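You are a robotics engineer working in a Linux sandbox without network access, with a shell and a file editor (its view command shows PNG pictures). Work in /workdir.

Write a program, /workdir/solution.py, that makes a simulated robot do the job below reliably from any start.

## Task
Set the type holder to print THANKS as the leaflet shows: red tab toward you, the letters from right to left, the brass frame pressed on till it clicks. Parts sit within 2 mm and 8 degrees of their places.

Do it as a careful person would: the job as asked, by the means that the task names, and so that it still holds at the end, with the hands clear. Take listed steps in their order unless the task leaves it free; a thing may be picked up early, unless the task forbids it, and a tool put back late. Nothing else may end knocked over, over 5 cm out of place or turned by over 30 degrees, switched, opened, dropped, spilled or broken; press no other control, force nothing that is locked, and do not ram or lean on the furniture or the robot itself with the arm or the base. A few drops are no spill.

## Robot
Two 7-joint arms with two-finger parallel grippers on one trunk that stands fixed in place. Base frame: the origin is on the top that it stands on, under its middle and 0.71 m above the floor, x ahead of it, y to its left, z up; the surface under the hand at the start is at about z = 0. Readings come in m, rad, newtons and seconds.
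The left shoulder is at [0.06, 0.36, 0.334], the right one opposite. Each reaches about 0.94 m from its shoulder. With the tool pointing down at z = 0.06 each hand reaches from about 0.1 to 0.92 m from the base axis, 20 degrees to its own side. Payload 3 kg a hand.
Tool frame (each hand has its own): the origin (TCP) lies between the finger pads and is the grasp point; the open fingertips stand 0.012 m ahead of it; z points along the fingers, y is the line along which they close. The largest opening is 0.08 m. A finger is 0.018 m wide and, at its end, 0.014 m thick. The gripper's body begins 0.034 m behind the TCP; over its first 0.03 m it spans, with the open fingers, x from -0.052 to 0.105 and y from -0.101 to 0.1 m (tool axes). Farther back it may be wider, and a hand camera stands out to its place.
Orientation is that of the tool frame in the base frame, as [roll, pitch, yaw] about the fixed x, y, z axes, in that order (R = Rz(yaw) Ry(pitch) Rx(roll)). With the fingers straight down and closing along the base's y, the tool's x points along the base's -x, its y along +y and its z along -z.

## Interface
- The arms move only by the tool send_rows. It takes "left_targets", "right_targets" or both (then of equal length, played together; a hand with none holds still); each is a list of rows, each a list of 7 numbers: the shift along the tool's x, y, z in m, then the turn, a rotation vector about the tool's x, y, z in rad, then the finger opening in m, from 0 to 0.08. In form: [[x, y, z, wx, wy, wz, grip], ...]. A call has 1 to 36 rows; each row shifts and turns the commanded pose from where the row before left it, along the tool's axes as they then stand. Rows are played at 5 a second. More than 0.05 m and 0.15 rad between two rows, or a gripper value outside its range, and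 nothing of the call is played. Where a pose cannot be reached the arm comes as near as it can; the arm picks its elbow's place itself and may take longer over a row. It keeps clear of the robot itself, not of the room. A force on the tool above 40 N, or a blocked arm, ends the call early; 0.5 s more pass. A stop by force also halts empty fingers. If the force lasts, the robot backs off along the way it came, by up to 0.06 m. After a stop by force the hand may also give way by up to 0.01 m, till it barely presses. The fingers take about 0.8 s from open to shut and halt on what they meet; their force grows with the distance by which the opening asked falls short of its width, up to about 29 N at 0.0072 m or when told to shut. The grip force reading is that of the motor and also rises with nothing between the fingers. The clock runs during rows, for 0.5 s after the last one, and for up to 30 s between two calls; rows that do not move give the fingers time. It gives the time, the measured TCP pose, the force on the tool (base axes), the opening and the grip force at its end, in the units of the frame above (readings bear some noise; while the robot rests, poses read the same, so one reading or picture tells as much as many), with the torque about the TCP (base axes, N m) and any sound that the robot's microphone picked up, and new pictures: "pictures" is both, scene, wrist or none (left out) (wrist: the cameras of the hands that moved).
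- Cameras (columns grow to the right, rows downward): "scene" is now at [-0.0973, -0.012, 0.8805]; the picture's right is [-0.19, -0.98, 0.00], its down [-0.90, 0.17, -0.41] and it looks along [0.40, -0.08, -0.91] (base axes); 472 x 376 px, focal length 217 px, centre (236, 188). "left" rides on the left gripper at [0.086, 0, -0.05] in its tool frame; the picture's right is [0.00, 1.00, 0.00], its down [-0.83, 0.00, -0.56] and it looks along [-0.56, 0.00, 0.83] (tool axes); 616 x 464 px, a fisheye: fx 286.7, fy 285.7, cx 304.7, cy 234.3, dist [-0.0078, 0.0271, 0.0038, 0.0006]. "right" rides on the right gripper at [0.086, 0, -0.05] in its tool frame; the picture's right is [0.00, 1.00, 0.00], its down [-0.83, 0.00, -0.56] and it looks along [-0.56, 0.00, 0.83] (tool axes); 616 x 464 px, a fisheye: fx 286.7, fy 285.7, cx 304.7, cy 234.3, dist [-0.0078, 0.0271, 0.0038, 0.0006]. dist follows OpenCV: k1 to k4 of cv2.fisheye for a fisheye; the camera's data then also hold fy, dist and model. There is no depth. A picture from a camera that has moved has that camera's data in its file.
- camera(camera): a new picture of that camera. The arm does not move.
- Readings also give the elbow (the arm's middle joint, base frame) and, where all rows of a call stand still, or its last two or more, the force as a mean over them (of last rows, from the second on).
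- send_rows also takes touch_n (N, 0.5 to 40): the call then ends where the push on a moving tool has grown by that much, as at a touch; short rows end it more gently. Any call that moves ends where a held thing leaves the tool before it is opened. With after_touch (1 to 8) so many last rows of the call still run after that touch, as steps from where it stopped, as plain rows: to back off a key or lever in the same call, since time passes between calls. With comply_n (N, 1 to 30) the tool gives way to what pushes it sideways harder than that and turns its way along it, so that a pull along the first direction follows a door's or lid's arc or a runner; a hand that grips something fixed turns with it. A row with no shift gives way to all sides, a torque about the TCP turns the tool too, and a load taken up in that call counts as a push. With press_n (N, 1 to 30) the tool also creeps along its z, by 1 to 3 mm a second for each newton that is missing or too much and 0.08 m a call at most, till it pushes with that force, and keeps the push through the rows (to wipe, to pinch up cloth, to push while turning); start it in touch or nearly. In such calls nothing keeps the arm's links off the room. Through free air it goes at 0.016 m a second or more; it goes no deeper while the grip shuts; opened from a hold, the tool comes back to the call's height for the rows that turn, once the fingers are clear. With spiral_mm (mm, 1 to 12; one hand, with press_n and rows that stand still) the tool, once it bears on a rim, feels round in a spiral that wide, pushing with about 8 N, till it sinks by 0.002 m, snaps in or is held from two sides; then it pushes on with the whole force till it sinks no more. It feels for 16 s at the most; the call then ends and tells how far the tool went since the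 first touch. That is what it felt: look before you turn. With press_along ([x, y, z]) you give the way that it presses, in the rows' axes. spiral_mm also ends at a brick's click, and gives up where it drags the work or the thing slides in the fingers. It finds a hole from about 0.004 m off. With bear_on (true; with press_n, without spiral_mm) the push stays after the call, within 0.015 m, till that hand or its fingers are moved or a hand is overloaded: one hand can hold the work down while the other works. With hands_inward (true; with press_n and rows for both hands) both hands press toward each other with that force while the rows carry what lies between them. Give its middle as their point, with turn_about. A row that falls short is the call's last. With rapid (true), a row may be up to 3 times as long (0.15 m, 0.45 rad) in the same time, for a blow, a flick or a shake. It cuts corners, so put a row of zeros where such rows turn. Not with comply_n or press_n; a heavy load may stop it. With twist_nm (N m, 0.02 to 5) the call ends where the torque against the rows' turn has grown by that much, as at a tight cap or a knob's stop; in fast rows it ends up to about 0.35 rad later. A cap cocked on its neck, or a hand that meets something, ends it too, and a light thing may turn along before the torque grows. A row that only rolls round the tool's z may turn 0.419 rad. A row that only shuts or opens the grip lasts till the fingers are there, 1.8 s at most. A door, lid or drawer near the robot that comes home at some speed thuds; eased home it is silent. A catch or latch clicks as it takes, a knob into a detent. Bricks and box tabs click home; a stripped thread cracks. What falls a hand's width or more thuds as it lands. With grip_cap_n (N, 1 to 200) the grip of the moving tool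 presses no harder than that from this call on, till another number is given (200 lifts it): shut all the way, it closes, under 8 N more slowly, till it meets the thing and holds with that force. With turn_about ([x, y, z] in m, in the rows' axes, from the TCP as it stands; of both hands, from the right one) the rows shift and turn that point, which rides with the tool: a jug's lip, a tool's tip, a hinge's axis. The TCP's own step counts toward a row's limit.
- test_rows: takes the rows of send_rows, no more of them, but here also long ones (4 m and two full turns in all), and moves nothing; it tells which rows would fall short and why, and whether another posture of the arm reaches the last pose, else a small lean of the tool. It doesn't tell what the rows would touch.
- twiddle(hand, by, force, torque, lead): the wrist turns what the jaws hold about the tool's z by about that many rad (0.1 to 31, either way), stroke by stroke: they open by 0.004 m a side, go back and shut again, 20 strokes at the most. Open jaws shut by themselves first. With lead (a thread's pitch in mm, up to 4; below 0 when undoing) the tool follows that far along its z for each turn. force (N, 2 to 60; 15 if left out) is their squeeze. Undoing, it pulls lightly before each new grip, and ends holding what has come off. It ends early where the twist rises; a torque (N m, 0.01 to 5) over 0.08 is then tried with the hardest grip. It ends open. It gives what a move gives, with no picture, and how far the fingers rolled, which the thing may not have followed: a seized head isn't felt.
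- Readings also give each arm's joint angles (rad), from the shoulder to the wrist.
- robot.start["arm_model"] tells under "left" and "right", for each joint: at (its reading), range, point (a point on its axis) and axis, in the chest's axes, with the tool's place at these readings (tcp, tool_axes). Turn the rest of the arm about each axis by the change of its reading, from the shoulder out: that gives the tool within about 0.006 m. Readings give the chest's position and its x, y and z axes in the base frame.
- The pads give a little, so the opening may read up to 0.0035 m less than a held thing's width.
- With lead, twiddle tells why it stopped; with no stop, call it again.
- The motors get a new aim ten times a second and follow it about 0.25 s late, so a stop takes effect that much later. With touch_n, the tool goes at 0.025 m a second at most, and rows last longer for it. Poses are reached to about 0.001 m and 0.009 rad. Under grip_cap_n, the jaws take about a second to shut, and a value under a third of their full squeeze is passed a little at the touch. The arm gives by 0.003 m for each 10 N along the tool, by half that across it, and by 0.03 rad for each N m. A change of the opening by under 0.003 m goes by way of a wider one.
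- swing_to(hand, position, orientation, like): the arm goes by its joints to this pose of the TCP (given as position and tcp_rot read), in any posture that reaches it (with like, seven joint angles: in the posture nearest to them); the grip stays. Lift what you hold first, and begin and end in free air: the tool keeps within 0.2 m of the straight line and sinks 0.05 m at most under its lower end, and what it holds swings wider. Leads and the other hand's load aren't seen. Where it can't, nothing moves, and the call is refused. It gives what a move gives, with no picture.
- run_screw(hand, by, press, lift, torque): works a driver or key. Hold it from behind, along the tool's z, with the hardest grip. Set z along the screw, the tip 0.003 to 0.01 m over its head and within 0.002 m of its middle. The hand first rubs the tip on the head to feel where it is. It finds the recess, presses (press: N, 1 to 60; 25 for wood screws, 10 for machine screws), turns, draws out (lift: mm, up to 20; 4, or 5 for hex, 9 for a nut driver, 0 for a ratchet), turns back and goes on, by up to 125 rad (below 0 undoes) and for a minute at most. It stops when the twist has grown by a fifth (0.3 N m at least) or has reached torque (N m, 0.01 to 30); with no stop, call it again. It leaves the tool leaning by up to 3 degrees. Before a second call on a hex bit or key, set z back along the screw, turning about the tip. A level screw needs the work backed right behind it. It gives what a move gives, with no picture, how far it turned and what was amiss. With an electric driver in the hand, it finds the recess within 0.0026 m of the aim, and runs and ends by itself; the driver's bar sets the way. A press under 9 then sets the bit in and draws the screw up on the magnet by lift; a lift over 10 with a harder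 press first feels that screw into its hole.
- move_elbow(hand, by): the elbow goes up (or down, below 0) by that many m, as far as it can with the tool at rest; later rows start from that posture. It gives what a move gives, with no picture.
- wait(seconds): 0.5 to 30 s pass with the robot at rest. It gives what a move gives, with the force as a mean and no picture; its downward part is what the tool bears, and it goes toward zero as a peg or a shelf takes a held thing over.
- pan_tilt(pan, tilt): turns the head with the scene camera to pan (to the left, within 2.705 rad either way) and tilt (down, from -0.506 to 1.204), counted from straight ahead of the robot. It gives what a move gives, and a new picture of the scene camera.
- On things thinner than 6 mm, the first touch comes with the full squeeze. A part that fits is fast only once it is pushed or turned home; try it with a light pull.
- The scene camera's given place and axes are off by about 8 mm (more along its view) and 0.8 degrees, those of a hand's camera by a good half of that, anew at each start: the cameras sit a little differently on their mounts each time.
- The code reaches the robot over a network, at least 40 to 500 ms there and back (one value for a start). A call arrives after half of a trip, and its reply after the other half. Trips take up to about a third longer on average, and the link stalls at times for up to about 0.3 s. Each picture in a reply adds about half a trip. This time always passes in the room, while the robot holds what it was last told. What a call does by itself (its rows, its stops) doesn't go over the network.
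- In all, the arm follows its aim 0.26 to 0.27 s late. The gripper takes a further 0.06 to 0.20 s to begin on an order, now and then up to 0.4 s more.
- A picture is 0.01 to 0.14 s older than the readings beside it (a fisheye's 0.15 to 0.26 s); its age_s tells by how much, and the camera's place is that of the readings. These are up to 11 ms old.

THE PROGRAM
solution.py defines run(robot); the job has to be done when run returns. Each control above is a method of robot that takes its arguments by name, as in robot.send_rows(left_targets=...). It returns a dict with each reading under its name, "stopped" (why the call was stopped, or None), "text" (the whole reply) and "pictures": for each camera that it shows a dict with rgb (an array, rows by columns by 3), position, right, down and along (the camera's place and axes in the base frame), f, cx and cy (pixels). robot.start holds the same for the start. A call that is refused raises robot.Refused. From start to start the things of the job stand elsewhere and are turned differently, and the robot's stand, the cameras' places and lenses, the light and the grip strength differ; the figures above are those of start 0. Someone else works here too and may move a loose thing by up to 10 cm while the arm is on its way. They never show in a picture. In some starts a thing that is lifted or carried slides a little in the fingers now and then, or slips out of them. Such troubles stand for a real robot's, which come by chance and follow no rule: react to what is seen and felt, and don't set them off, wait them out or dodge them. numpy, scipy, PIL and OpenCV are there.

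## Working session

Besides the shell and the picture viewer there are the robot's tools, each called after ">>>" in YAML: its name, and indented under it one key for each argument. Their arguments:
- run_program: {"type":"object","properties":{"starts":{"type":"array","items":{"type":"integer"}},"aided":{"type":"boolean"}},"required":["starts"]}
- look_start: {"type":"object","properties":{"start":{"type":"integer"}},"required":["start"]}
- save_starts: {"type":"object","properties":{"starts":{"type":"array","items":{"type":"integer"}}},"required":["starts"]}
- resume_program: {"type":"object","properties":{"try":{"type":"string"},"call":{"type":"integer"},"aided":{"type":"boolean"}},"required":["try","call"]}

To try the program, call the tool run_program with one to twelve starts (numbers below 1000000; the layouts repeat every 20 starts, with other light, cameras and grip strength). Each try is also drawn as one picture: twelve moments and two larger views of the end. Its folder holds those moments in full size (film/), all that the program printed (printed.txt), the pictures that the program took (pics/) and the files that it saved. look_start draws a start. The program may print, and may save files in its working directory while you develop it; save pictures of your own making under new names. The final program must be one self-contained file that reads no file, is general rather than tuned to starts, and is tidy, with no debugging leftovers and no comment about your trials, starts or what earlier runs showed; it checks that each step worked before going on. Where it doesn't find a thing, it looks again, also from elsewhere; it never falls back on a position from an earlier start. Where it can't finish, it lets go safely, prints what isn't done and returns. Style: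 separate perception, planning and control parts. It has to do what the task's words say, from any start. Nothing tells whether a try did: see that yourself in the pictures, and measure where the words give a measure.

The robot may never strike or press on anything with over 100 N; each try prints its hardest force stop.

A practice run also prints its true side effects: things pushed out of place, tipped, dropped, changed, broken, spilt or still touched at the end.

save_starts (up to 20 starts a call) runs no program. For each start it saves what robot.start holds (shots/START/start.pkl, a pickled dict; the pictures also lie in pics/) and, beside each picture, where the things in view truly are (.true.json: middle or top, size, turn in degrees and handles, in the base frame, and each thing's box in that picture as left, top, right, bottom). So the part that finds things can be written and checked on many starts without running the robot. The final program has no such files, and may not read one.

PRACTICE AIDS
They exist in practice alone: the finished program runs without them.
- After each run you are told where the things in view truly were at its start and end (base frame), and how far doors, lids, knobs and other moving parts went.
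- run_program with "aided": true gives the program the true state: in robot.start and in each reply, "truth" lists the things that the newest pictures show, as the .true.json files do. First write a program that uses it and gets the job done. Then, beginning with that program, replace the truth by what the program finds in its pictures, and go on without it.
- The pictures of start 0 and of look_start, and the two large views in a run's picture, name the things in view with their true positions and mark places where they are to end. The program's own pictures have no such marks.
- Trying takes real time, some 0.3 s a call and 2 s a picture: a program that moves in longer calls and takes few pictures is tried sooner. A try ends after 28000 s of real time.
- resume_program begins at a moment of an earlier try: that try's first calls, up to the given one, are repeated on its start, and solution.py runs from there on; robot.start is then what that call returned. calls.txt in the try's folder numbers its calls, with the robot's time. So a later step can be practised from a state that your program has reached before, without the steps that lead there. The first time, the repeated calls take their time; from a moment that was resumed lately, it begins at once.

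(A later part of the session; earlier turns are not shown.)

```bash
cd /workdir && cat src/h_scene.py src/hh_tracking.py src/i_reach.py
```

```text
# =============================================================================
# Perception: the whole scene
# =============================================================================
LEAFLET_WIDTH, LEAFLET_HEIGHT = 0.43, 0.28
LEAST_CLUTTER = 10 * MM
LEAST_LARGE_SCORE = 0.38


class Trouble(Exception):
    """A step did not go as planned; the scene has to be looked at afresh."""


@dataclass
class Scene:
    """What stands where. A thing that a hand holds is listed where it was taken from."""

    grid: Grid
    clutter: np.ndarray
    board: Thing
    holder: Thing
    frame: Thing
    blocks: list = field(default_factory=list)
    filled: set = field(default_factory=set)

    @property
    def seated(self):
        return [Thing(BLOCK, self.holder.pose @ pocket(index), WORD[index]) for index in self.filled]

    def missing_letters(self):
        return [letter for index, letter in enumerate(WORD) if index not in self.filled]

    def word_blocks(self):
        """The loose blocks that are needed or, being unread, may be."""
        return [block for block in self.blocks if block.letter in (None, *self.missing_letters())]

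    def things(self, *without):
        loose = [thing for thing in (self.board, self.holder, self.frame, *self.blocks) if thing not in without]
        return loose + (self.seated if self.holder in loose else [])

    def near(self, thing, *without):
        """The other things that may hide a part of it."""
        return [other for other in self.things(thing, self.board, *without)
                if other.gap_to(thing.position[None])[0] < 0.12]

    def replace(self, old, new):
        self.blocks = [new if block is old else block for block in self.blocks]
        self.holder, self.frame = (new if thing is old else thing for thing in (self.holder, self.frame))


def seat_error(thing, seat, half_turn):
    """The largest distance of a corner from where it is when the thing is seated."""
    turns = (0, np.pi) if half_turn else (0,)
    here = transform(thing.pose, thing.shape.corners)
    return min(np.linalg.norm(transform(seat @ turn(z=angle), thing.shape.corners) - here, axis=1).max()
               for angle in turns)


def is_seated(block, holder, index):
    return (block.letter == WORD[index] and
            seat_error(block, holder.pose @ pocket(index), block.letter in HALF_TURN_LETTERS) < 3.5 * MM)


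def frame_is_on(frame, holder):
    seat = holder.pose @ FRAME_SEAT
    heights = transform(inverse(seat) @ frame.pose, FRAME.corners)[:, 2] - FRAME.corners[:, 2]
    return seat_error(frame, seat, True) < 5 * MM and heights.max() < 2 * MM


def levelled(thing):
    """The thing without a tilt that is only noise."""
    if tilt_of(thing.pose) > 2 * DEG:
        return thing
    return thing.at(pose(thing.position) @ turn(z=yaw_of(thing.pose)))


def stood_level(block, views, others):
    """A block that is seen nearly upright, set level on the table or the board if that fits."""
    floor = BOARD_HEIGHT * (block.position[2] > POCKET_DEPTH + BOARD_HEIGHT / 2)
    level = block.at(pose([*block.position[:2], floor + POCKET_DEPTH]) @ turn(z=yaw_of(block.pose)))
    if tilt_of(block.pose) > 10 * DEG or distance(level.pose, block.pose) > 3 * MM:
        return block
    views = nearest_views(block.position, views, 6)
    level = fit(level, views, RESTING, others, (3, 2, 2))
    return level if agreement(level, views, others) > 0.8 * agreement(block, views, others) else block


def leaflet_heights(points, grid, board):
    """The heights of the leaning leaflet, from the plane that most high points lie on."""
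    heights = np.zeros(grid.shape, np.float32)
    points = points[(points[:, 2] > 20 * MM) & (board.gap_to(points * (1, 1, 0)) > 30 * MM)]
    best = np.zeros(0, bool)
    for picks in np.random.default_rng(0).integers(len(points) or 1, size=(300 * (len(points) > 0), 3)):
        normal = unit(np.cross(*(points[picks[1:]] - points[picks[0]])))
        if 0.1 < abs(normal[2]) < 0.8:
            best = max(best, np.abs((points - points[picks[0]]) @ normal) < 2.5 * MM, key=np.sum)
    if best.sum() < 600:
        return heights
    middle = points[best].mean(0)
    normal = np.linalg.svd(points[best] - middle, full_matrices=False)[2][2]
    along = unit(np.cross(normal, UP))
    along *= np.sign((middle - board.position) @ along)
    near_end = np.percentile((points[best] - middle) @ along, 0.5) - 25 * MM
    cells = grid.cells() - middle
    beside = (cells @ along > near_end) & (cells @ along < near_end + LEAFLET_WIDTH + 0.03)
    return np.clip(10 * MM - cells @ normal / normal[2], 0, LEAFLET_HEIGHT).astype(np.float32) * beside


def unexplained(points, things):
    """Whether each point lies apart from all of the things."""
    apart = np.ones(len(points), bool)
    for thing in things:
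        apart &= thing.gap_to(points) > 4.5 * MM
    return apart


def clutter_heights(points, grid):
    """A height map from stray edge points; what stands high is taken to widen downward."""
    company = cKDTree(points).query_ball_point(points, 5 * MM, return_length=True)
    points = points[company >= np.where(points[:, 2] > 20 * MM, 22, 8)]
    heights = grid.highest(np.c_[points[:, :2], np.maximum(points[:, 2] + MM, LEAST_CLUTTER)])
    cone = np.where(heights > 40 * MM, heights, 0)
    for _ in range(int(0.05 / grid.cell)):
        cone = np.maximum(cone, grid.grown(cone, grid.cell) - 2.2 * grid.cell)
    return np.maximum(heights, cone)


def is_plausible(block, others):
    """It neither floats nor sinks into something else."""
    skin = block.skin
    solid = [other for other in others if other.shape is not HOLDER or tilt_of(block.pose) > 20 * DEG]
    sunk = any(np.mean(other.gap_to(skin) == 0) > 0.25 for other in solid)
    borne = block.bottom < 15 * MM or any(other.gap_to(skin).min() < 3 * MM for other in others)
    return borne and not sunk and block.bottom > -4 * MM


def pocket_block(holder, index, views, others):
    """The block that stands in a pocket, if one does."""
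    guess = Thing(BLOCK, holder.pose @ pocket(index))
    views = nearest_views(transform(guess.pose, LETTER_LEVEL * UP), views, 4)
    readings = [read_letter(guess.at(guess.pose @ shift(x * MM, y * MM)), views, others)
                for x, y in itertools.product((0, -1.2, 1.2), repeat=2)]
    block, _ = max(readings, key=lambda reading: reading[1] or 0)
    if block.letter is None:
        return None
    return fit(block, views, spread(2, 3, 3, 3), others, (3, 2, 2))


def find_stamp(views, grid, leaflet, brassy_points, before):
    """The holder and the frame; the pictures of them on the leaflet do not count."""
    coarse = Grid(grid.cells().mean((0, 1)), np.array(grid.shape) * grid.cell / 2, 3 * MM)

    def guesses(shape):
        return [guess for guess in colour_guesses(shape, views, coarse, 6) if not grid.read(leaflet, guess[:3, 3])][:2]

    score, frame = find_large(FRAME, guesses(FRAME), views)
    if score < 0.7:
        leaning = find_large(FRAME, leaning_guesses(brassy_points, views), views)
        score, frame = max((score, frame), leaning, key=lambda pair: pair[0])
    if score < LEAST_LARGE_SCORE:
        raise Trouble("the frame is not to be seen")
    last_seen, letters = ([before.holder.pose], before.seated) if before else ([], [])
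    score, holder = find_large(HOLDER, guesses(HOLDER) + last_seen, views, [frame, *letters])
    if score < LEAST_LARGE_SCORE:
        raise Trouble("the holder is not to be seen")
    return levelled(holder), frame


def filled_pockets(scene, views, before):
    """The pockets that hold their letters; one that the frame covers is taken to be as before."""
    filled, covered = set(), frame_leans_on_holder(scene)
    for index in range(len(WORD)):
        block = pocket_block(scene.holder, index, views, scene.things(scene.board))
        if block and is_seated(block, scene.holder, index) or covered and before and index in before.filled:
            filled.add(index)
    return filled


def frame_leans_on_holder(scene):
    high_points = scene.frame.skin[scene.frame.skin[:, 2] > scene.holder.position[2]]
    return len(high_points) > 0 and scene.holder.gap_to(high_points).min() < 18 * MM


def read_scene(views, grid, board, before=None):
    """Everything on the table, from views all over it."""
    points, cues = edge_points(views, grid, np.r_[-6:54:2, 54:130:3] * MM)
    leaflet = leaflet_heights(points, grid, board)
    stray = grid.read(grid.grown(leaflet, 6 * MM), points) == 0
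    holder, frame = find_stamp(views, grid, leaflet, points[stray & (cues[:, BRASS] > 0.3)], before)
    scene = Scene(grid, None, board, holder, frame)
    scene.filled = filled_pockets(scene, views, before)

    stray &= unexplained(points, scene.things())
    taken = np.maximum(leaflet, grid.highest(np.vstack([thing.skin for thing in scene.things()])))
    for seed in block_seeds(points[stray], cues[stray], views, grid, taken)[:16]:
        if board.gap_to(seed[None])[0] < 0.2 and all(block.gap_to(seed[None])[0] > 6 * MM
                                                     for block in scene.blocks):
            score, block = find_block(seed, views, scene.things(board))
            if score > 0.42 and is_plausible(block, scene.things()):
                scene.blocks.append(stood_level(block, views, scene.things(board)))
    # The like edges of neighbouring pockets match each other and show as points in the air.
    over_holder = holder.gap_to(points * (1, 1, 0) + holder.position[2] * UP) < MM
    points = points[stray & ~over_holder & unexplained(points, scene.blocks) & (points[:, 2] > -3 * MM)]
    scene.clutter = np.maximum(leaflet, clutter_heights(points, grid))
    return scene


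# =============================================================================
# Perception: following a known thing in a single close view
# =============================================================================
NEARLY_RESTING = spread(4, 0.25, 2, 6)
LEAST_SCORE = {BLOCK: 0.35, HOLDER: 0.55, FRAME: 0.45}


def score_of(thing, view, others):
    return (block_score if thing.shape is BLOCK else agreement)(thing, [view], others)


def find_again(thing, view, others, span=5 * MM, yaws=(0,)):
    """The thing as the view shows it near where it should be; Trouble if it is not there."""
    prior = RESTING if tilt_of(thing.pose) < DEG else NEARLY_RESTING
    guesses = [thing, snap(thing, [view], span, yaws)]
    found = [fit(guess, [view], prior, others, (5, 4, 3, 2, 2)) for guess in guesses]
    scores = [score_of(each, view, others) for each in found]
    if max(scores) < LEAST_SCORE[thing.shape]:
        raise Trouble(f"the {thing.shape.name} is not where it was")
    return found[int(scores[1] > scores[0] + 0.05)]


def reread(thing, view, others):
    """A block with its letter as a close view shows it, if that leaves no doubt."""
    if thing.shape is not BLOCK:
        return thing
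    block, sureness = read_letter(thing, [view], others)
    return block if block.letter and (sureness or 0) > 0.86 else thing


def find_held(held, view):
    """How a thing lies between the fingers, in the tool's frame; it may have slid down or turned."""
    level_axes = turn(z=yaw_of(view.tool @ FINGERS_DOWN))[:3, :3]
    play = np.r_[np.array([0.5, 0.4, 2.5]) * MM, np.array([0.3, 5, 0.3]) * DEG]
    prior = block_diag(level_axes.T, level_axes.T) / play[:, None]
    found = []
    for drop, angle in itertools.product((0, 3, 6), (0, -8, 8)):
        guess = held.at(raised(view.tool @ turn(y=angle * DEG) @ held.pose, -drop * MM))
        guess = fit(guess, [view], prior, reaches=(6, 4, 3, 2))
        found.append((agreement(guess, [view]) - 0.004 * drop - 0.002 * abs(angle), guess))
    score, best = max(found, key=lambda pair: pair[0])
    if score < 0.3:
        raise Trouble(f"the {held.shape.name} is not seen between the fingers")
    return best.at(inverse(view.tool) @ best.pose)


# =============================================================================
# Planning: where an arm can go
# =============================================================================
class Reach:
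    """A rough model of an arm's reach, for ranking poses and for turning the right way round."""

    WRIST_BACK, WRIST_ASIDE = 0.207, 0.088

    def __init__(self, start, side):
        chest = pose(start["chest position"], np.transpose(start["chest axes"]))
        shoulders = {name: transform(chest, start["arm_model"][name]["point"][1]) for name in ("left", "right")}
        self.shoulder = shoulders.pop(side)
        self.other_shoulder, = shoulders.values()
        self.outward = 1 if side == "left" else -1
        self.refused = []

    def easy_yaw(self, tool):
        """The hand's yaw at this place with the last joint in the middle of its range."""
        way = tool[..., :3, 3] - self.shoulder
        return np.arctan2(way[..., 1], way[..., 0]) - self.outward * 45 * DEG

    def yaw(self, tool):
        easy = self.easy_yaw(tool)
        return easy + wrap(yaw_of(tool @ FINGERS_DOWN) - easy)

    def strain(self, tool):
        """0 for an easy pose, 1 at the end of the arm's reach."""
        along = tool[..., :3, 2]
        back = tool[..., :3, 3] - self.WRIST_BACK * along
        inward = (self.shoulder - back) * (1, 1, 0)
        aside = unit(inward - along * (inward * along).sum(-1, keepdims=True))
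        span = np.linalg.norm(back + self.WRIST_ASIDE * aside - self.shoulder, axis=-1)
        twist = np.abs(self.yaw(tool) - self.easy_yaw(tool)) / DEG
        apart = np.linalg.norm((back - self.other_shoulder)[..., :2], axis=-1)
        return np.max([0 * span, (0.3 - span) / 0.08, (span - 0.62) / 0.08, (twist - 105) / 35,
                       (0.32 - apart) / 0.13, (0.2 - back[..., 0]) / 0.15], 0)

    def cost(self, tool):
        """A cost for the strain; infinite near the poses that the arm is known not to reach."""
        strain = self.strain(tool)
        for refused in self.refused:
            strain = np.where((np.abs(tool - refused) < (0.2, 0.2, 0.2, 0.025)).all((-1, -2)), np.inf, strain)
        return np.where(strain < 1.15, 1.5 * strain ** 2, np.inf)

    def stages(self, start, end, step, angle):
        """Poses on the way to the end, the last one included; the way bends round the shoulder."""
        ways = np.array([start[:3, 3], end[:3, 3]]) - self.shoulder
        radii, bearings = np.hypot(*ways.T[:2]), np.arctan2(ways[:, 1], ways[:, 0])
        length = np.linalg.norm([np.ptp(radii), np.ptp(bearings) * radii.max(), np.ptp(ways[:, 2])])
        yaws = np.array([self.yaw(start), self.yaw(end)])
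        tilts = np.array([offset(turn(z=yaw), tool @ FINGERS_DOWN)[3:] for yaw, tool in zip(yaws, (start, end))])
        turning = np.hypot(yaws[1] - yaws[0], np.linalg.norm(tilts[1] - tilts[0]))
        count = int(np.ceil(max(length / step, turning / angle, 1)))
        shares = [np.array([1 - share, share]) for share in np.arange(1, count + 1) / count]
        places = [pose(self.shoulder) @ turn(z=share @ bearings) @ shift(share @ radii, 0, share @ ways[:, 2])
                  for share in shares]
        return [pose(place[:3, 3]) @ turn(z=share @ yaws) @ turn(*share @ tilts) @ FINGERS_DOWN
                for place, share in zip(places, shares)]

    def parking(self):
        return tool_pose((self.shoulder[0] + 0.28, self.shoulder[1] + self.outward * 0.24, 0.42))


def camera_at(lens_mount, eye, yaw, pitch):
    """The tool pose that puts the camera at the eye."""
    tool = tool_pose((0, 0, 0), yaw, pitch)
    return placed(tool, eye - transform(tool, lens_mount[:3, 3]))


def aimed_at(lens_mount, target, yaw, pitch, away):
    """The tool pose from which the camera looks straight at the target."""
    along = (tool_pose((0, 0, 0), yaw, pitch) @ lens_mount)[:3, 2]
    return camera_at(lens_mount, target - away * along, yaw, pitch)
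```

```bash
cd /workdir && cat src/j_planning.py
```

```text
# =============================================================================
# Planning: room for the hand
# =============================================================================
@dataclass
class Part:
    """Points on a moving part, how far its skin may lie from them, and the room it wants."""

    points: np.ndarray
    slack: float
    wanted: float

    def outermost(self):
        return self.points[ConvexHull(self.points).vertices]


def skin_of(solids, spacing):
    return np.vstack([surface_points(solid, spacing) for solid in solids])


@functools.cache
def hand_parts(width, opening):
    """The fingers over their whole stroke, the hand and the wrist."""
    both = np.concatenate([finger_solids(width), finger_solids(opening)], 1)
    fingers = np.stack([both.min(1), both.max(1)], 1)
    tips = np.vstack([skin_of(fingers[::4], 3.3 * MM), skin_of(fingers, 7 * MM)])
    return [Part(tips, 0, 4 * MM), Part(skin_of(HAND_SOLIDS, 12 * MM), 5 * MM, 10 * MM),
            Part(skin_of(WRIST_SOLIDS, 40 * MM), 12 * MM, 20 * MM)]


class Terrain:
    """The scene as a height map, grown by several radii to tell how near things come."""

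    RADII = np.array([0, 1.5, 3, 6, 12, 24]) * MM
    ASIDE = np.float32([0, 0.8, 2.3, 4.5, 9, 18]) * MM
    LEAST_ROOM = 0.38

    def __init__(self, scene, *without):
        self.grid = scene.grid
        skins = np.vstack([thing.skin for thing in scene.things(*without)])
        self.heights = np.maximum(scene.clutter, self.grid.highest(skins))
        self.layers = np.dstack([self.grid.grown(self.heights, radius) for radius in self.RADII])

    def room(self, tools, part, every=1):
        """For each pose, the part's distance from everything as a share of what it wants."""
        points = transform(tools, part.points[::every]).astype(np.float32)
        above = np.maximum(points[..., 2:] - self.grid.read(self.layers, points), 0)
        aside = np.maximum(self.ASIDE - np.float32(part.slack), 0)
        return np.sqrt((above ** 2 + aside ** 2).reshape(len(tools), -1).min(1)) / part.wanted

    def risk(self, tools, parts):
        """For each pose, a cost for lack of room; infinite where the hand does not fit."""
        risks = np.zeros(len(tools))
        for every, part in itertools.product((23, 5, 1), parts):
            fitting = np.flatnonzero(risks < np.inf)
            for chunk in np.split(fitting, range(200, len(fitting), 200)) if len(fitting) else []:
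                room = self.room(tools[chunk], part, every)
                lack = 2 * ramp(room, 1, 0) ** 2 * (every == 1)
                risks[chunk] += np.where(room < self.LEAST_ROOM, np.inf, lack)
        return risks

    def shows(self, point, eye):
        line = point + np.linspace(0.06, 1, 60)[:, None] * (eye - point)
        return (line[:, 2] > self.grid.read(self.heights, line)).all()

    def route(self, reach, start, end, opening, held=None):
        """Up, across and down to the end, no higher than is needed."""
        fingers, *others = hand_parts(opening, opening)
        parts = [Part(fingers.points[::3], 5 * MM, 15 * MM), *others]
        if held:
            parts.append(Part(transform(held.pose, skin_of(held.shape.solids, 7 * MM)), 9 * MM, 15 * MM))
        for height in np.arange(min(start[2, 3], end[2, 3]), 0.4, 0.02):
            up, over = (raised(tool, max(height - tool[2, 3], 0)) for tool in (start, end))
            way = np.array(reach.stages(up, over, 12 * MM, 6 * DEG))
            if all(self.room(way, part).min() > 0.85 for part in parts):
                break
        return [up] * (distance(start, up) > MM) + [over] * (distance(over, end) > MM) + [end]


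# =============================================================================
# Planning: grips
# =============================================================================
PAD_MIDDLE = 3.5 * MM
PAD = surface_points(box(16, 0, (-4, 11)), 2.5 * MM)
PAD_RIM = surface_points(box(21, 0, (-8, 13.5)), 1.5 * MM)
STEEPEST_HAND = 58 * DEG


@dataclass
class Grips:
    """Tool poses in a thing's own frame that share a closing axis and an opening, and their costs."""

    width: float
    opening: float
    holds: np.ndarray
    costs: np.ndarray
    arm: "Arm" = None

    @property
    def parts(self):
        return hand_parts(self.width, self.opening)

    def costing(self, more):
        """With these costs added, and without the grips that they rule out."""
        costs = self.costs + more
        return replace(self, holds=self.holds[costs < np.inf], costs=costs[costs < np.inf])


def covered(solids, axis, points):
    """For each point and box, whether the box lies behind the point along the axis."""
    inside = (points[..., None, :] >= solids[:, 0]) & (points[..., None, :] <= solids[:, 1])
    return np.delete(inside, axis, -1).all(-1)


def pinches(solids, axis, angles, spots):
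    """Grips across an axis, with the pads' middle at each spot and turned by each angle."""
    closing = [turn(z=np.pi / 2), np.eye(4), turn(x=np.pi / 2)][axis]
    turns = [closing @ turn(y=angle * DEG) @ turn(z=flip) @ FINGERS_DOWN @ shift(z=-PAD_MIDDLE)
             for angle in angles for flip in (0, np.pi)]
    holds = np.array([pose(spot) @ turned for spot in spots for turned in turns])
    sizes = (solids[:, 1] - solids[:, 0])[:, axis]
    widths = (covered(solids, axis, transform(holds, PAD_RIM)).any(1) * sizes).max(1)
    touching = covered(solids, axis, transform(holds, PAD)) & (sizes == widths[:, None])[:, None]
    contact = touching.any(2).mean(1)
    costs = np.where(contact > 0.28, 1.2 * (1 - contact), np.inf)
    return [Grips(width, width + 2 * play, holds, costs).costing(np.where(widths == width, extra, np.inf))
            for width in np.unique(sizes) for play, extra in ((6 * MM, 0), (2.5 * MM, 0.6))]


def spots_at(x, y, z):
    return np.array(list(itertools.product(x, y, z))) * MM


@functools.cache
def grips_of(shape):
    if shape is BLOCK:
        across, along, angles = (-6, -3, 0, 3, 6), np.arange(-9.5, 15, 3), range(0, 360, 5)
        wood, whole = shape.solids[:2], np.array([box(13, 15, (-12, 16))])
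        upright = [pinches(wood, 0, angles, spots_at([0], across, along)),
                   pinches(wood, 1, angles, spots_at(across, [0], along))]
        lengthwise = pinches(whole, 2, angles[::3], spots_at(across, across, [2]))
        groups = sum(upright, []) + [grips.costing(1) for grips in lengthwise]
    else:
        angles, along = range(-20, 21, 5), range(-30, 31, 10)
        groups = [grips.costing(cost) for depth, cost in ((2, 1.0), (0.5, 0.4), (-1.5, 0), (-3.5, 0))
                  for grips in pinches(shape.solids[:1], 1, angles, spots_at(along, [0], [depth]))]
    return [grips.costing(np.abs(grips.holds[:, 0, 3]) / (40 * MM)) for grips in groups if len(grips.holds)]


@functools.cache
def askew_grips(shape):
    """Grips with the hand rolled against the thing's faces: loose, but they fit in tight places."""
    angles = np.array([-20, -12, 12, 20]) * DEG * (1 if shape is BLOCK else 0.5)
    rolls = [shift(z=PAD_MIDDLE) @ turn(x=angle) @ shift(z=-PAD_MIDDLE) for angle in angles]
    roomy = [grips for grips in grips_of(shape) if grips.opening - grips.width > 10 * MM]
    return [Grips(grips.width, grips.width + 15 * MM, grips.holds @ roll, grips.costs + 2)
            for grips in roomy for roll in rolls]


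def backed_off(tool, by):
    """The tool drawn back upward, keeping between the planes of its fingers."""
    across = tool[:3, 1]
    return pose(by * unit(UP - across * across[2])) @ tool


# =============================================================================
# Planning: moving a thing
# =============================================================================
TAB_TOWARD_ROBOT = turn(z=-np.pi / 2)
STANDING = np.eye(4)
LYING = [turn(y=90 * DEG), turn(y=-90 * DEG), turn(x=103 * DEG), turn(x=-103 * DEG)]
# How far a standing block may lean about its x and its y axis and still fall back.
TIPPING = np.array([37, 29]) * DEG
HOOK_OPENING = 24 * MM
SAFE_COST, HOPELESS_COST, DETOUR_GAIN = 2.4, 8.0, 0.5


@dataclass
class Plan:
    """An arm grips the thing at hold and lets it go at goal; it then comes to rest.

    later is the cost of the next stage, stages_left the number of stages still to come.
    """

    cost: float
    thing: Thing
    grips: Grips
    hold: np.ndarray
    goal: np.ndarray
    rest: np.ndarray
    later: float = 0.0
    stages_left: int = 0
    is_drag: bool = False

    @property
    def arm(self):
        return self.grips.arm

    @property
    def take(self):
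        return self.thing.pose @ self.hold

    @property
    def leave(self):
        return self.goal @ self.hold

    @property
    def space(self):
        """Points in the room that the plan needs."""
        hand = np.vstack([part.points for part in self.grips.parts[:2]])
        return np.vstack([transform(self.take, hand), transform(self.leave, hand), self.thing.at(self.rest).skin])


def rank_of(cost, later):
    return cost + 0.4 * later


def ranked(plans):
    return sorted(plans, key=lambda plan: rank_of(plan.cost, plan.later))


def one_of_each_kind(items, kind_of):
    kinds = {}
    for item in items:
        kinds.setdefault(kind_of(item), item)
    return list(kinds.values())


def kind_of_grip(arm, hold, fineness):
    return arm.side, *np.round(fineness * hold[:3, :3]).ravel()


def over_board(board, points, margin):
    inside = np.abs(transform(inverse(board.pose), points)) < BOARD.solids[0, 1] - margin
    return inside[..., :2].all(-1)


def seats_for(scene, thing):
    """The poses in which a block or the frame is in its place; the next free pocket for an unread block."""
    if thing.shape is FRAME:
        seat, half_turn = FRAME_SEAT, True
    else:
        seat = pocket(WORD.index(thing.letter or scene.missing_letters()[0]))
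        half_turn = thing.letter in (None, *HALF_TURN_LETTERS)
    return [scene.holder.pose @ seat @ turn(z=angle) for angle in (0, np.pi)[:1 + half_turn]]


def holder_is_ready(scene):
    """The tab points toward the robot, and no pocket hangs over the board's edge."""
    holder = scene.holder
    pockets = transform(holder.pose, [pocket(index)[:3, 3] for index in range(len(WORD))])
    borne = holder.bottom < 3 * MM or over_board(scene.board, pockets, 6 * MM).all()
    turned = np.linalg.norm(offset(placed(TAB_TOWARD_ROBOT, holder.position), holder.pose)[3:])
    return borne and tilt_of(holder.pose) < 2 * DEG and turned < 15 * DEG


def bare_board_costs(grips, holds, thing):
    """For each hold, a cost for the hand's nearness to a bare board on which the thing rests."""
    tools = thing.pose @ holds
    tips, hand = (transform(tools, part.outermost)[..., 2].min(1) - thing.bottom for part in grips.parts[:2])
    fits = (tilt_of(tools @ FINGERS_DOWN) < STEEPEST_HAND) & (tips > 2 * MM) & (hand > 4 * MM - BOARD_HEIGHT)
    return np.where(fits, 2 * ramp(tips, 4 * MM, 0) ** 2 + ramp(hand, 10 * MM, -BOARD_HEIGHT), np.inf)


def releases(choice, thing, leans):
    """Ways to let the thing go on a bare board so that it falls into its pose, best first.

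    Each holds the cost, the grips, the hold and the thing as it leans.
    """
    found = []
    for grips, lean in itertools.product(choice, leans):
        axis = grips.holds[0, :3, 1]
        tipping = TIPPING[np.abs(axis[:2]).argmax()]
        if abs(lean) < tipping - 7 * DEG:
            leaning = thing.at(thing.pose @ turn(*lean * axis))
            costs = grips.costs + 2 * (lean / tipping) ** 2
            ranks = costs + bare_board_costs(grips, grips.holds, leaning)
            found += [(ranks[index], costs[index], grips, grips.holds[index], leaning)
                      for index in np.flatnonzero(ranks < np.inf)]
    found = [release[1:] for release in sorted(found, key=lambda release: release[0])[:2000]]
    return one_of_each_kind(found, lambda release: kind_of_grip(release[1].arm, release[3].pose @ release[2], 4))


class Planner:
    """Finds ways to move one thing toward its place or, with room_for, out of that plan's way."""

    def __init__(self, scene, arms, thing, ignored=(), room_for=None):
        self.scene, self.arms, self.thing = scene, arms, thing
        self.terrain = Terrain(scene, thing, *ignored)
        self.goes_aside = room_for is not None
        space = room_for.space if room_for else np.zeros((0, 3))
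        self.reserved = scene.grid.grown(scene.grid.highest(space[space[:, 2] < 60 * MM]), 15 * MM) > 0
        self.known_places = {}

    def hand_costs(self, grips, tools, steepest=STEEPEST_HAND):
        """For each tool pose, a cost for the hand's lean, the arm's strain and the lack of room."""
        lean = tilt_of(tools @ FINGERS_DOWN) / steepest
        costs = np.where(lean <= 1, 0.3 * lean ** 2, np.inf) + grips.arm.reach.cost(tools)
        costs[costs < np.inf] += self.terrain.risk(tools[costs < np.inf], grips.parts)
        return costs

    def for_arms(self, choice, costs_of):
        """The grips for each of the arms, with more costs."""
        choice = [replace(grips, arm=arm) for grips in choice for arm in self.arms]
        choice = [grips.costing(costs_of(grips)) for grips in choice]
        return [grips for grips in choice if len(grips.holds)]

    def pick_ups(self, choice):
        return self.for_arms(choice, lambda grips: self.hand_costs(grips, self.thing.pose @ grips.holds))

    def to_seats(self, choice):
        """Plans that put the thing into its place with one of the grips."""
        plans = []
        for seat, grips in itertools.product(seats_for(self.scene, self.thing), choice):
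            grips = grips.costing(self.hand_costs(grips, seat @ grips.holds, 21 * DEG))
            plans += [Plan(cost, self.thing, grips, hold, seat, seat) for cost, hold in zip(grips.costs, grips.holds)]
        return ranked(plans)

    def free_places(self, lie, yaws, step, margin):
        """Poses of the thing on free parts of the board, and their costs."""
        board = self.scene.board
        height = board.position[2] - self.thing.at(lie).bottom
        spots = transform(board.pose, Grid((0, 0), BOARD.solids[0, 1, :2], step).cells().reshape(-1, 3))
        places = np.array([pose([*spot[:2], height]) @ turn(z=yaw) @ lie for spot in spots for yaw in yaws])
        return self.unblocked(places[over_board(board, transform(places, self.thing.shape.corners), margin).all(1)])

    def unblocked(self, places):
        """The places that nothing else takes up, and a cost for being hemmed in."""
        grid, outline = self.scene.grid, transform(places, skin_of(self.thing.shape.solids, 10 * MM))
        blocked = grid.read(self.terrain.layers, outline).max(1) > BOARD_HEIGHT + 2 * MM
        free = ~blocked[:, 3] & ~grid.read(self.reserved, outline).any(1)
        return places[free], blocked[free] @ (0, 0, 0, 0, 0.8, 0.4)

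    def places(self, lie):
        """Where the thing may come to rest in this lie, with the costs of that and of the next stage."""
        if self.thing.shape is HOLDER:
            places, costs = self.free_places(lie, [yaw_of(TAB_TOWARD_ROBOT)], 6 * MM, -6 * MM)
            way = np.linalg.norm(places[:, :2, 3] - self.thing.position[:2], axis=1)
            return places, costs + way / (30 * MM), 0 * costs
        if lie.tobytes() not in self.known_places:
            places, costs = self.free_places(lie, np.arange(0, 360, 15) * DEG, 15 * MM, 10 * MM)
            self.known_places[lie.tobytes()] = places, costs, self.later_costs(lie, places)
        return self.known_places[lie.tobytes()]

    def later_costs(self, lie, places):
        """The cost of taking the thing from each of the places on to its next stage."""
        resting = self.thing.at(lie)
        choice = self.for_arms(grips_of(resting.shape), lambda grips: bare_board_costs(grips, grips.holds, resting))
        plans = self.to_seats(choice) if lie is STANDING else self.onto_board(choice, STANDING)
        plans = [plan for plan in plans if plan.later < HOPELESS_COST]
        costs = np.full(len(places), HOPELESS_COST)
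        for plan in one_of_each_kind(plans, lambda plan: kind_of_grip(plan.arm, plan.hold, 2))[:10]:
            known = plan.cost - bare_board_costs(plan.grips, plan.hold[None], resting)
            open_to_it = costs > known
            costs[open_to_it] = np.minimum(costs[open_to_it],
                                           known + self.hand_costs(plan.grips, places[open_to_it] @ plan.hold))
        return costs

    def onto_board(self, choice, lie, leaning=True):
        """Plans that set the thing down on the board with one of the grips."""
        leans = np.arange(-28, 29, 4) * DEG if leaning and self.thing.shape is BLOCK else [0]
        stages_left, plans = 1 if lie is STANDING else 2, []
        for cost, grips, hold, thing in releases(choice, self.thing.at(lie), leans)[:16]:
            places, costs, later = self.places(lie)
            goals = places @ inverse(lie) @ thing.pose
            goals[:, 2, 3] = self.scene.board.position[2] - thing.bottom
            costs = cost + costs + grips.arm.reach.cost(goals @ hold)
            chosen = np.argsort(rank_of(costs, later))[:min(1000, np.isfinite(costs).sum())]
            costs[chosen] += self.terrain.risk(goals[chosen] @ hold, grips.parts)
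            plans += [Plan(costs[i], self.thing, grips, hold, goals[i], places[i], later[i], stages_left)
                      for i in chosen if costs[i] < np.inf]
        return ranked(plans)

    def drags(self):
        """Plans that hook a finger into the window of a leaning frame and pull it downhill till it lies flat."""
        frame = self.thing.pose @ turn(z=np.pi * (self.thing.pose[2, 1] > 0))
        slope = np.arctan2(-frame[2, 1], frame[2, 2])
        if not 10 * DEG < slope < 65 * DEG:
            return []
        flat = pose([*frame[:2, 3], USUAL_HEIGHT[FRAME]]) @ turn(z=yaw_of(frame))
        rests = np.array([flat @ shift(y=pull * MM) for pull in range(25, 75, 5)])
        rests, costs = self.unblocked(rests[over_board(self.scene.board, rests[:, :3, 3], 10 * MM)])
        later, askew, plans = self.later_costs(STANDING, rests), min(slope, 30 * DEG), []
        for arm, along, flip in itertools.product(self.arms, np.array([-20, 0, 20]) * MM, (0, np.pi)):
            hand = shift(along, HOOK_OPENING / 2) @ turn(z=flip) @ FINGERS_DOWN
            take = frame @ turn(x=askew) @ shift(0, 7 * MM, 7 * MM - WINDOW_HALF * np.sin(askew)) @ hand
            leaves = rests @ shift(0, WINDOW_HALF, 6 * MM) @ hand
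            hold = inverse(self.thing.pose) @ take
            grips = Grips(HOOK_OPENING, HOOK_OPENING, hold[None], np.abs([along]) / (40 * MM), arm)
            totals = costs + grips.costs + self.hand_costs(grips, take[None]) + self.hand_costs(grips, leaves)
            plans += [Plan(totals[i], self.thing, grips, hold, leaves[i] @ inverse(hold), rests[i], later[i], 1, True)
                      for i in np.flatnonzero(totals < np.inf)]
        return ranked(plans)

    def stages(self):
        """Plans into the seat, then those that stand the thing up, then those that lay it in the open."""
        shape = self.thing.shape
        for askew in (False, True):
            choice = self.pick_ups(askew_grips(shape) if askew else grips_of(shape))
            if not (askew or self.goes_aside) and (shape is FRAME or self.thing.letter):
                yield self.to_seats(choice)
            for lies in ([STANDING], LYING)[:1 + (shape is BLOCK)]:
                plans = ranked(plan for lie in lies for plan in self.onto_board(choice, lie, not askew))
                yield [plan for plan in plans if self.goes_aside or plan.later < HOPELESS_COST]
            if shape is FRAME and not askew:
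                yield self.drags()

    def plans(self, safe_cost=SAFE_COST):
        """The safe plans of the first stage that has any; else all of them, the least risky first."""
        risky = []
        for plans in self.stages():
            safe_cost = min([safe_cost] + [max(plan.cost, plan.later) - DETOUR_GAIN for plan in risky])
            safe = [plan for plan in plans if max(plan.cost, 0 if self.goes_aside else plan.later + 0.2) < safe_cost]
            if safe:
                return safe
            risky += plans
        return sorted(risky, key=lambda plan: plan.cost + plan.later + 1.5 * plan.stages_left)


def letter_views(scene, arms, block):
    """Arms and tool poses from which the camera faces the block's letter, best first."""
    face, normal = transform(block.pose, LETTER_LEVEL * UP), block.pose[:3, 2]
    terrain, found = Terrain(scene), []
    for arm in arms:
        tools = np.array([aimed_at(arm.lens.mount, face, yaw * DEG, pitch * DEG, 0.15)
                          for yaw in range(0, 360, 15) for pitch in (-30, -15, 0, 15)])
        eyes = (tools @ arm.lens.mount)[:, :3, 3]
        facing = unit(eyes - face) @ normal
        risks = terrain.risk(raised(tools, -15 * MM), hand_parts(FULL_OPENING, FULL_OPENING))
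        costs = np.where(facing > 0.5, 3 * (1 - facing), np.inf) + arm.reach.cost(tools) + risks
        found += [(cost, arm, tool) for cost, tool, eye in zip(costs, tools, eyes)
                  if cost < np.inf and terrain.shows(face, eye)]
    return [view[1:] for view in sorted(found, key=lambda view: view[0])]
```

```bash
cd /workdir && cat src/k_control.py src/l_handling.py
```

```text
# =============================================================================
# Control: one arm
# =============================================================================
FULL_OPENING = 0.08
MOST_ROWS = 36
TRAVEL_HEIGHT = 0.38
OUT_OF_REACH = "out of reach"
# Joint angles at the parking pose from which the elbow stays up on the way to the board.
HOME_POSTURE = np.array([0, -44, -33, 138, -21, 81, -20]) * DEG


class Arm:
    """Moves a hand through poses given in the base frame, and takes its pictures."""

    def __init__(self, robot, side):
        self.robot, self.side = robot, side
        self.reach = Reach(robot.start, side)
        self.read(robot.start)
        self.aim = self.asked = self.tool
        self.opening, self.lens = FULL_OPENING, None

    def read(self, reply):
        self.reply = reply
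        self.tool = pose(reply[f"{self.side}_position"],
                         Rotation.from_euler("xyz", reply[f"{self.side}_tcp_rot"]).as_matrix())
        self.gap = reply[f"{self.side}_finger_gap"]
        self.joints = np.array(reply[f"{self.side}_joint angles"])

    def rows(self, poses, step, angle):
        """Rows through the poses, with a still row at each corner."""
        rows, last = [], self.aim
        for target in poses:
            rows += [[0.0] * 6] * bool(rows)
            for stage in self.reach.stages(last, target, step, angle):
                rows.append(offset(last, stage).tolist())
                last = stage
        return [row + [float(self.opening)] for row in rows]

    def send(self, rows, **options):
        """Play the rows; why the hand did not get to their end, or None."""
        self.read(self.robot.send_rows(**{f"{self.side}_targets": rows}, **options))
        self.asked = functools.reduce(np.matmul, [nudge(row[:6]) for row in rows], self.aim)
        missed = (np.abs(offset(self.asked, self.tool)) > spread(3, 3, 1.5, 1.5)).any()
        stopped = self.reply["stopped"] or (OUT_OF_REACH if missed and OUT_OF_REACH in self.reply["text"] else None)
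        self.aim = self.tool if stopped or "press_n" in options else self.asked
        return stopped

    def still(self, count):
        return [[0.0] * 6 + [float(self.opening)]] * count

    def move(self, *poses, step=0.04):
        """Go through the poses; Trouble if the hand is stopped on the way."""
        rows = self.rows(poses, step, 0.13)
        for first in range(0, len(rows), MOST_ROWS):
            stopped = self.send(rows[first:first + MOST_ROWS])
            if stopped == OUT_OF_REACH:
                self.read(self.robot.move_elbow(hand=self.side, by=0.4))
                self.aim = self.tool
                stopped = self.send(self.rows([self.asked], step, 0.13)[:MOST_ROWS])
            if stopped:
                raise Trouble(f"the {self.side} hand did not get there ({stopped.split(';')[0]})")

    def can_follow(self, poses):
        rows = self.rows(poses, 0.2, 0.8)
        rows = [row for row in rows if any(row[:6])] or rows
        try:
            reply = self.robot.test_rows(**{f"{self.side}_targets": rows})
        except self.robot.Refused:
            return False
        return "fall short" not in reply["text"]

    def look(self, *poses):
        """Go through the poses, come to rest and take a picture."""
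        if poses:
            self.move(*poses)
        self.send(self.still(2), pictures="wrist")
        if distance(self.aim, self.tool) > 2.5 * MM:
            self.aim = self.tool
        picture = self.reply["pictures"][self.side]
        self.lens = self.lens or Lens(picture, self.tool)
        return View(self.lens, picture["rgb"], self.tool, self.gap)

    def grip(self, opening):
        self.opening = min(opening, FULL_OPENING)
        self.send(self.still(2))

    def settle(self, target, tolerance, tries=3):
        """Correct the aim till the hand's reading is at the target."""
        for _ in range(tries):
            miss = offset(self.tool, target)
            if np.linalg.norm(miss[:3]) < tolerance and np.linalg.norm(miss[3:]) < 0.5 * DEG:
                break
            self.move(self.aim @ nudge(miss))

    def feel_toward(self, target, force, step):
        """Go slowly to the target; whether something was touched before."""
        step = max(step, distance(self.aim, target) / (MOST_ROWS - 1))
        return bool(self.send(self.rows([target], step, 0.05), touch_n=force))

    def press(self, force, **options):
        """Push straight down with this force; whether a click was heard."""
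        self.send(self.still(4), press_n=force, press_along=(-self.aim[2, :3]).tolist(), **options)
        return any(sound in str(self.reply.get("heard")) for sound in ("snap", "click"))

    def park(self):
        """Raise the hand clear of everything and take it out of the way, in its usual posture."""
        parking = self.reach.parking()
        if distance(self.tool, parking) > 0.02:
            self.rise()
            self.opening = FULL_OPENING
            self.send(self.rows([parking], 0.045, 0.145)[:MOST_ROWS])
        if distance(self.tool, parking) > 0.02 or np.abs(self.joints - HOME_POSTURE).max() > 15 * DEG:
            angles = Rotation.from_matrix(parking[:3, :3]).as_euler("xyz")
            self.read(self.robot.swing_to(hand=self.side, position=parking[:3, 3].tolist(),
                                          orientation=angles.tolist(), like=HOME_POSTURE.tolist()))
            self.aim = self.tool

    def rise(self):
        """Go straight up to the travel height; where the joints do not allow it, ease the wrist too."""
        top = raised(self.aim, TRAVEL_HEIGHT - self.aim[2, 3])
        for target in (top, tool_pose(top[:3, 3], self.reach.easy_yaw(top))):
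            if self.tool[2, 3] < TRAVEL_HEIGHT - 0.03:
                self.send(self.rows([target], 0.04, 0.13)[:MOST_ROWS])

    def unwind(self):
        """Start afresh from the parking pose once the shoulder has wound itself up."""
        if abs(self.joints[2]) > 40 * DEG:
            self.park()


# =============================================================================
# Control: picking up and putting down
# =============================================================================
HOVER = 45 * MM
SQUEEZE = 9 * MM
TOUCH_FORCE = 5


class Mover:
    """Carries out one plan, looking before and after each part of it."""

    def __init__(self, scene, terrain, plan):
        self.scene, self.terrain, self.plan = scene, terrain, plan
        self.arm, self.thing, self.grips = plan.arm, plan.thing, plan.grips
        self.held = self.taken_at = self.trying = None

    def route(self, end):
        return self.terrain.route(self.arm.reach, self.arm.aim, end, self.grips.opening, self.held)

    def tool_for(self, thing_pose):
        return thing_pose @ inverse(self.held.pose)

    def can_reach(self, *tools):
        """Whether the arm can go down to these poses, one after the other."""
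        poses = [self.arm.aim]
        for tool in tools:
            poses += self.terrain.route(self.arm.reach, poses[-1], backed_off(tool, HOVER), self.grips.opening)
            poses += [tool, raised(tool, HOVER)]
        return self.arm.can_follow(poses[1:])

    @property
    def is_holding(self):
        return self.held is not None and -3.5 * MM < self.arm.gap - self.grips.width < 12 * MM

    def check_grip(self):
        if not self.is_holding or self.arm.gap > self.grips.opening - 4 * MM:
            raise Trouble(f"the {self.thing.shape.name} is not held as it should be")

    def reach_for(self):
        """Bring the open fingers round the thing; it as it is seen, or None if that calls for a new plan."""
        arm, thing, hold = self.arm, self.thing, self.plan.hold
        arm.opening, self.trying = self.grips.opening, self.plan.take
        view, others = arm.look(*self.route(backed_off(self.trying, HOVER))), self.scene.near(thing)
        self.trying = None
        seen = find_again(thing, view, others)
        read = reread(seen, view, others)
        if read.letter != thing.letter or seat_error(read, thing.pose, read.letter in HALF_TURN_LETTERS) > 4 * MM:
            self.scene.replace(thing, read)
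            return None
        target = self.trying = seen.pose @ hold
        arm.move(backed_off(target, 28 * MM))
        arm.settle(backed_off(target, 28 * MM), 1.2 * MM)
        if not arm.feel_toward(arm.aim @ inverse(arm.tool) @ target, TOUCH_FORCE, 5 * MM):
            arm.settle(target, MM, 2)
        elif arm.tool[2, 3] - target[2, 3] < 2 * MM:
            arm.move(raised(arm.aim, MM))
        else:
            raise Trouble(f"the fingers met something beside the {thing.shape.name}")
        return seen

    def pick_up(self, seen):
        arm, hold = self.arm, self.plan.hold
        arm.grip(self.grips.width - SQUEEZE)
        self.taken_at = arm.tool
        self.held = seen.at(inverse(hold @ nudge(offset(seen.pose @ hold, arm.tool) * (1, 0, 1, 0, 1, 0))))
        self.check_grip()
        arm.move(raised(arm.aim, HOVER), step=0.015)
        self.check_grip()
        self.trying = None

    def let_go(self):
        """Open the fingers and draw back."""
        self.arm.grip(self.grips.opening)
        self.held = None
        self.arm.move(backed_off(self.arm.aim, HOVER), step=0.02)

    def set_down(self):
        tool = self.tool_for(self.plan.goal)
        self.arm.move(*self.route(raised(tool, HOVER)))
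        self.check_grip()
        self.arm.move(raised(tool, 8 * MM), step=0.02)
        self.arm.feel_toward(raised(tool, -5 * MM), 2.5, MM)
        self.let_go()
        self.see_where_it_rests()

    def drag(self):
        """Pull, then ease the finger off the thing and draw it out."""
        arm = self.arm
        start = arm.aim
        arm.feel_toward(self.plan.leave, 15, 3 * MM)
        eased = pose(3 * MM * unit((start - arm.aim)[:3, 3])) @ arm.aim
        arm.move(eased, raised(eased, HOVER), step=0.02)
        self.trying = None
        self.see_where_it_rests()

    def see_where_it_rests(self):
        view, expected = self.arm.look(), self.thing.at(self.plan.rest)
        others = self.scene.near(expected, self.thing)
        seen = find_again(expected, view, others, 12 * MM, range(-18, 19, 6))
        self.scene.replace(self.thing, reread(seen, view, others))

    def put_back(self):
        """After trouble: leave what is still held where it came from, else below the hand."""
        arm = self.arm
        if self.is_holding and distance(arm.tool, self.taken_at) > 5 * MM:
            with contextlib.suppress(Trouble):
                arm.move(raised(arm.aim, 30 * MM))
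                arm.move(*self.route(raised(self.taken_at, HOVER)))
                arm.move(raised(self.taken_at, 8 * MM), step=0.02)
        if self.is_holding:
            arm.feel_toward(raised(arm.aim, self.taken_at[2, 3] - arm.aim[2, 3] - 15 * MM), 2.5, MM)
        if self.held:
            self.let_go()

    def aim_at_seat(self, seat, outlook):
        """From the outlook, see the holder and the held thing together; the tool's pose for the seat."""
        scene = self.scene
        view = self.arm.look(*self.route(outlook @ self.tool_for(scene.holder.pose @ seat)))
        self.check_grip()
        self.held = find_held(self.held, view)
        others = [self.held.at(view.tool @ self.held.pose), *scene.seated, *scene.near(scene.holder, self.thing)]
        scene.holder = find_again(scene.holder, view, others, yaws=(-3, 0, 3))
        return self.tool_for(scene.holder.pose @ seat)

    def press_in(self, tool, free_height, force):
        """Line up just above the seat and press down; whether a click was heard."""
        arm, above = self.arm, raised(tool, free_height)
        arm.move(raised(tool, arm.aim[2, 3] - tool[2, 3]), above, step=0.02)
        arm.settle(above, 0.4 * MM, 4)
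        return arm.press(force, spiral_mm=3)

    def insert_block(self):
        arm, scene, index = self.arm, self.scene, WORD.index(self.thing.letter)
        seat = inverse(scene.holder.pose) @ self.plan.goal
        for _ in range(3):
            tool = self.aim_at_seat(seat, shift(z=36 * MM))
            self.press_in(tool, POCKET_DEPTH + 3 * MM, 10)
            if arm.tool[2, 3] - tool[2, 3] < 3 * MM:
                break
            arm.move(raised(arm.aim, 25 * MM), step=0.01)
        else:
            raise Trouble(f"the {WORD[index]} does not go into its pocket")
        self.let_go()
        view = arm.look()
        others = scene.near(scene.holder, self.thing) + scene.seated
        placed_block = self.thing.at(scene.holder.pose @ seat)
        scene.holder = find_again(scene.holder, view, [placed_block, *others], yaws=(-3, 0, 3))
        block = pocket_block(scene.holder, index, [view], others)
        if not (block and is_seated(block, scene.holder, index)):
            raise Trouble(f"the {WORD[index]} does not sit in its pocket")
        scene.blocks.remove(self.thing)
        scene.filled.add(index)

    def press_frame_on(self):
        arm, scene = self.arm, self.scene
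        seat = inverse(scene.holder.pose) @ self.plan.goal
        sides = [shift(*side * scene.holder.pose[:2, 1], 42 * MM) for side in (-75 * MM, 75 * MM)]
        tools = [side @ self.tool_for(self.plan.goal) for side in sides]
        outlook = sides[np.argmin([distance(tool, arm.tool) + (arm.reach.strain(tool) > 1) for tool in tools])]
        for _ in range(3):
            tool = self.aim_at_seat(seat, outlook)
            clicked = self.press_in(tool, 18 * MM, 14)
            if not clicked and arm.tool[2, 3] - tool[2, 3] < 8 * MM:
                clicked = arm.press(25)
            if clicked or arm.tool[2, 3] - tool[2, 3] < MM:
                break
            arm.move(raised(tool, 42 * MM), step=0.01)
        else:
            raise Trouble("the frame does not click on")
        self.let_go()
        view = arm.look()
        seen = find_again(self.thing.at(scene.holder.pose @ seat), view, scene.seated)
        scene.frame = seen if clicked else fit(seen, [view], LOOSE, scene.seated)
        if not frame_is_on(scene.frame, scene.holder):
            raise Trouble("the frame does not sit on the holder")

    def carry_out(self):
        seen = self.reach_for()
        if not seen:
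            return
        if self.plan.is_drag:
            self.drag()
            return
        self.pick_up(seen)
        if self.plan.stages_left:
            self.set_down()
        elif self.thing.shape is BLOCK:
            self.insert_block()
        else:
            self.press_frame_on()
```

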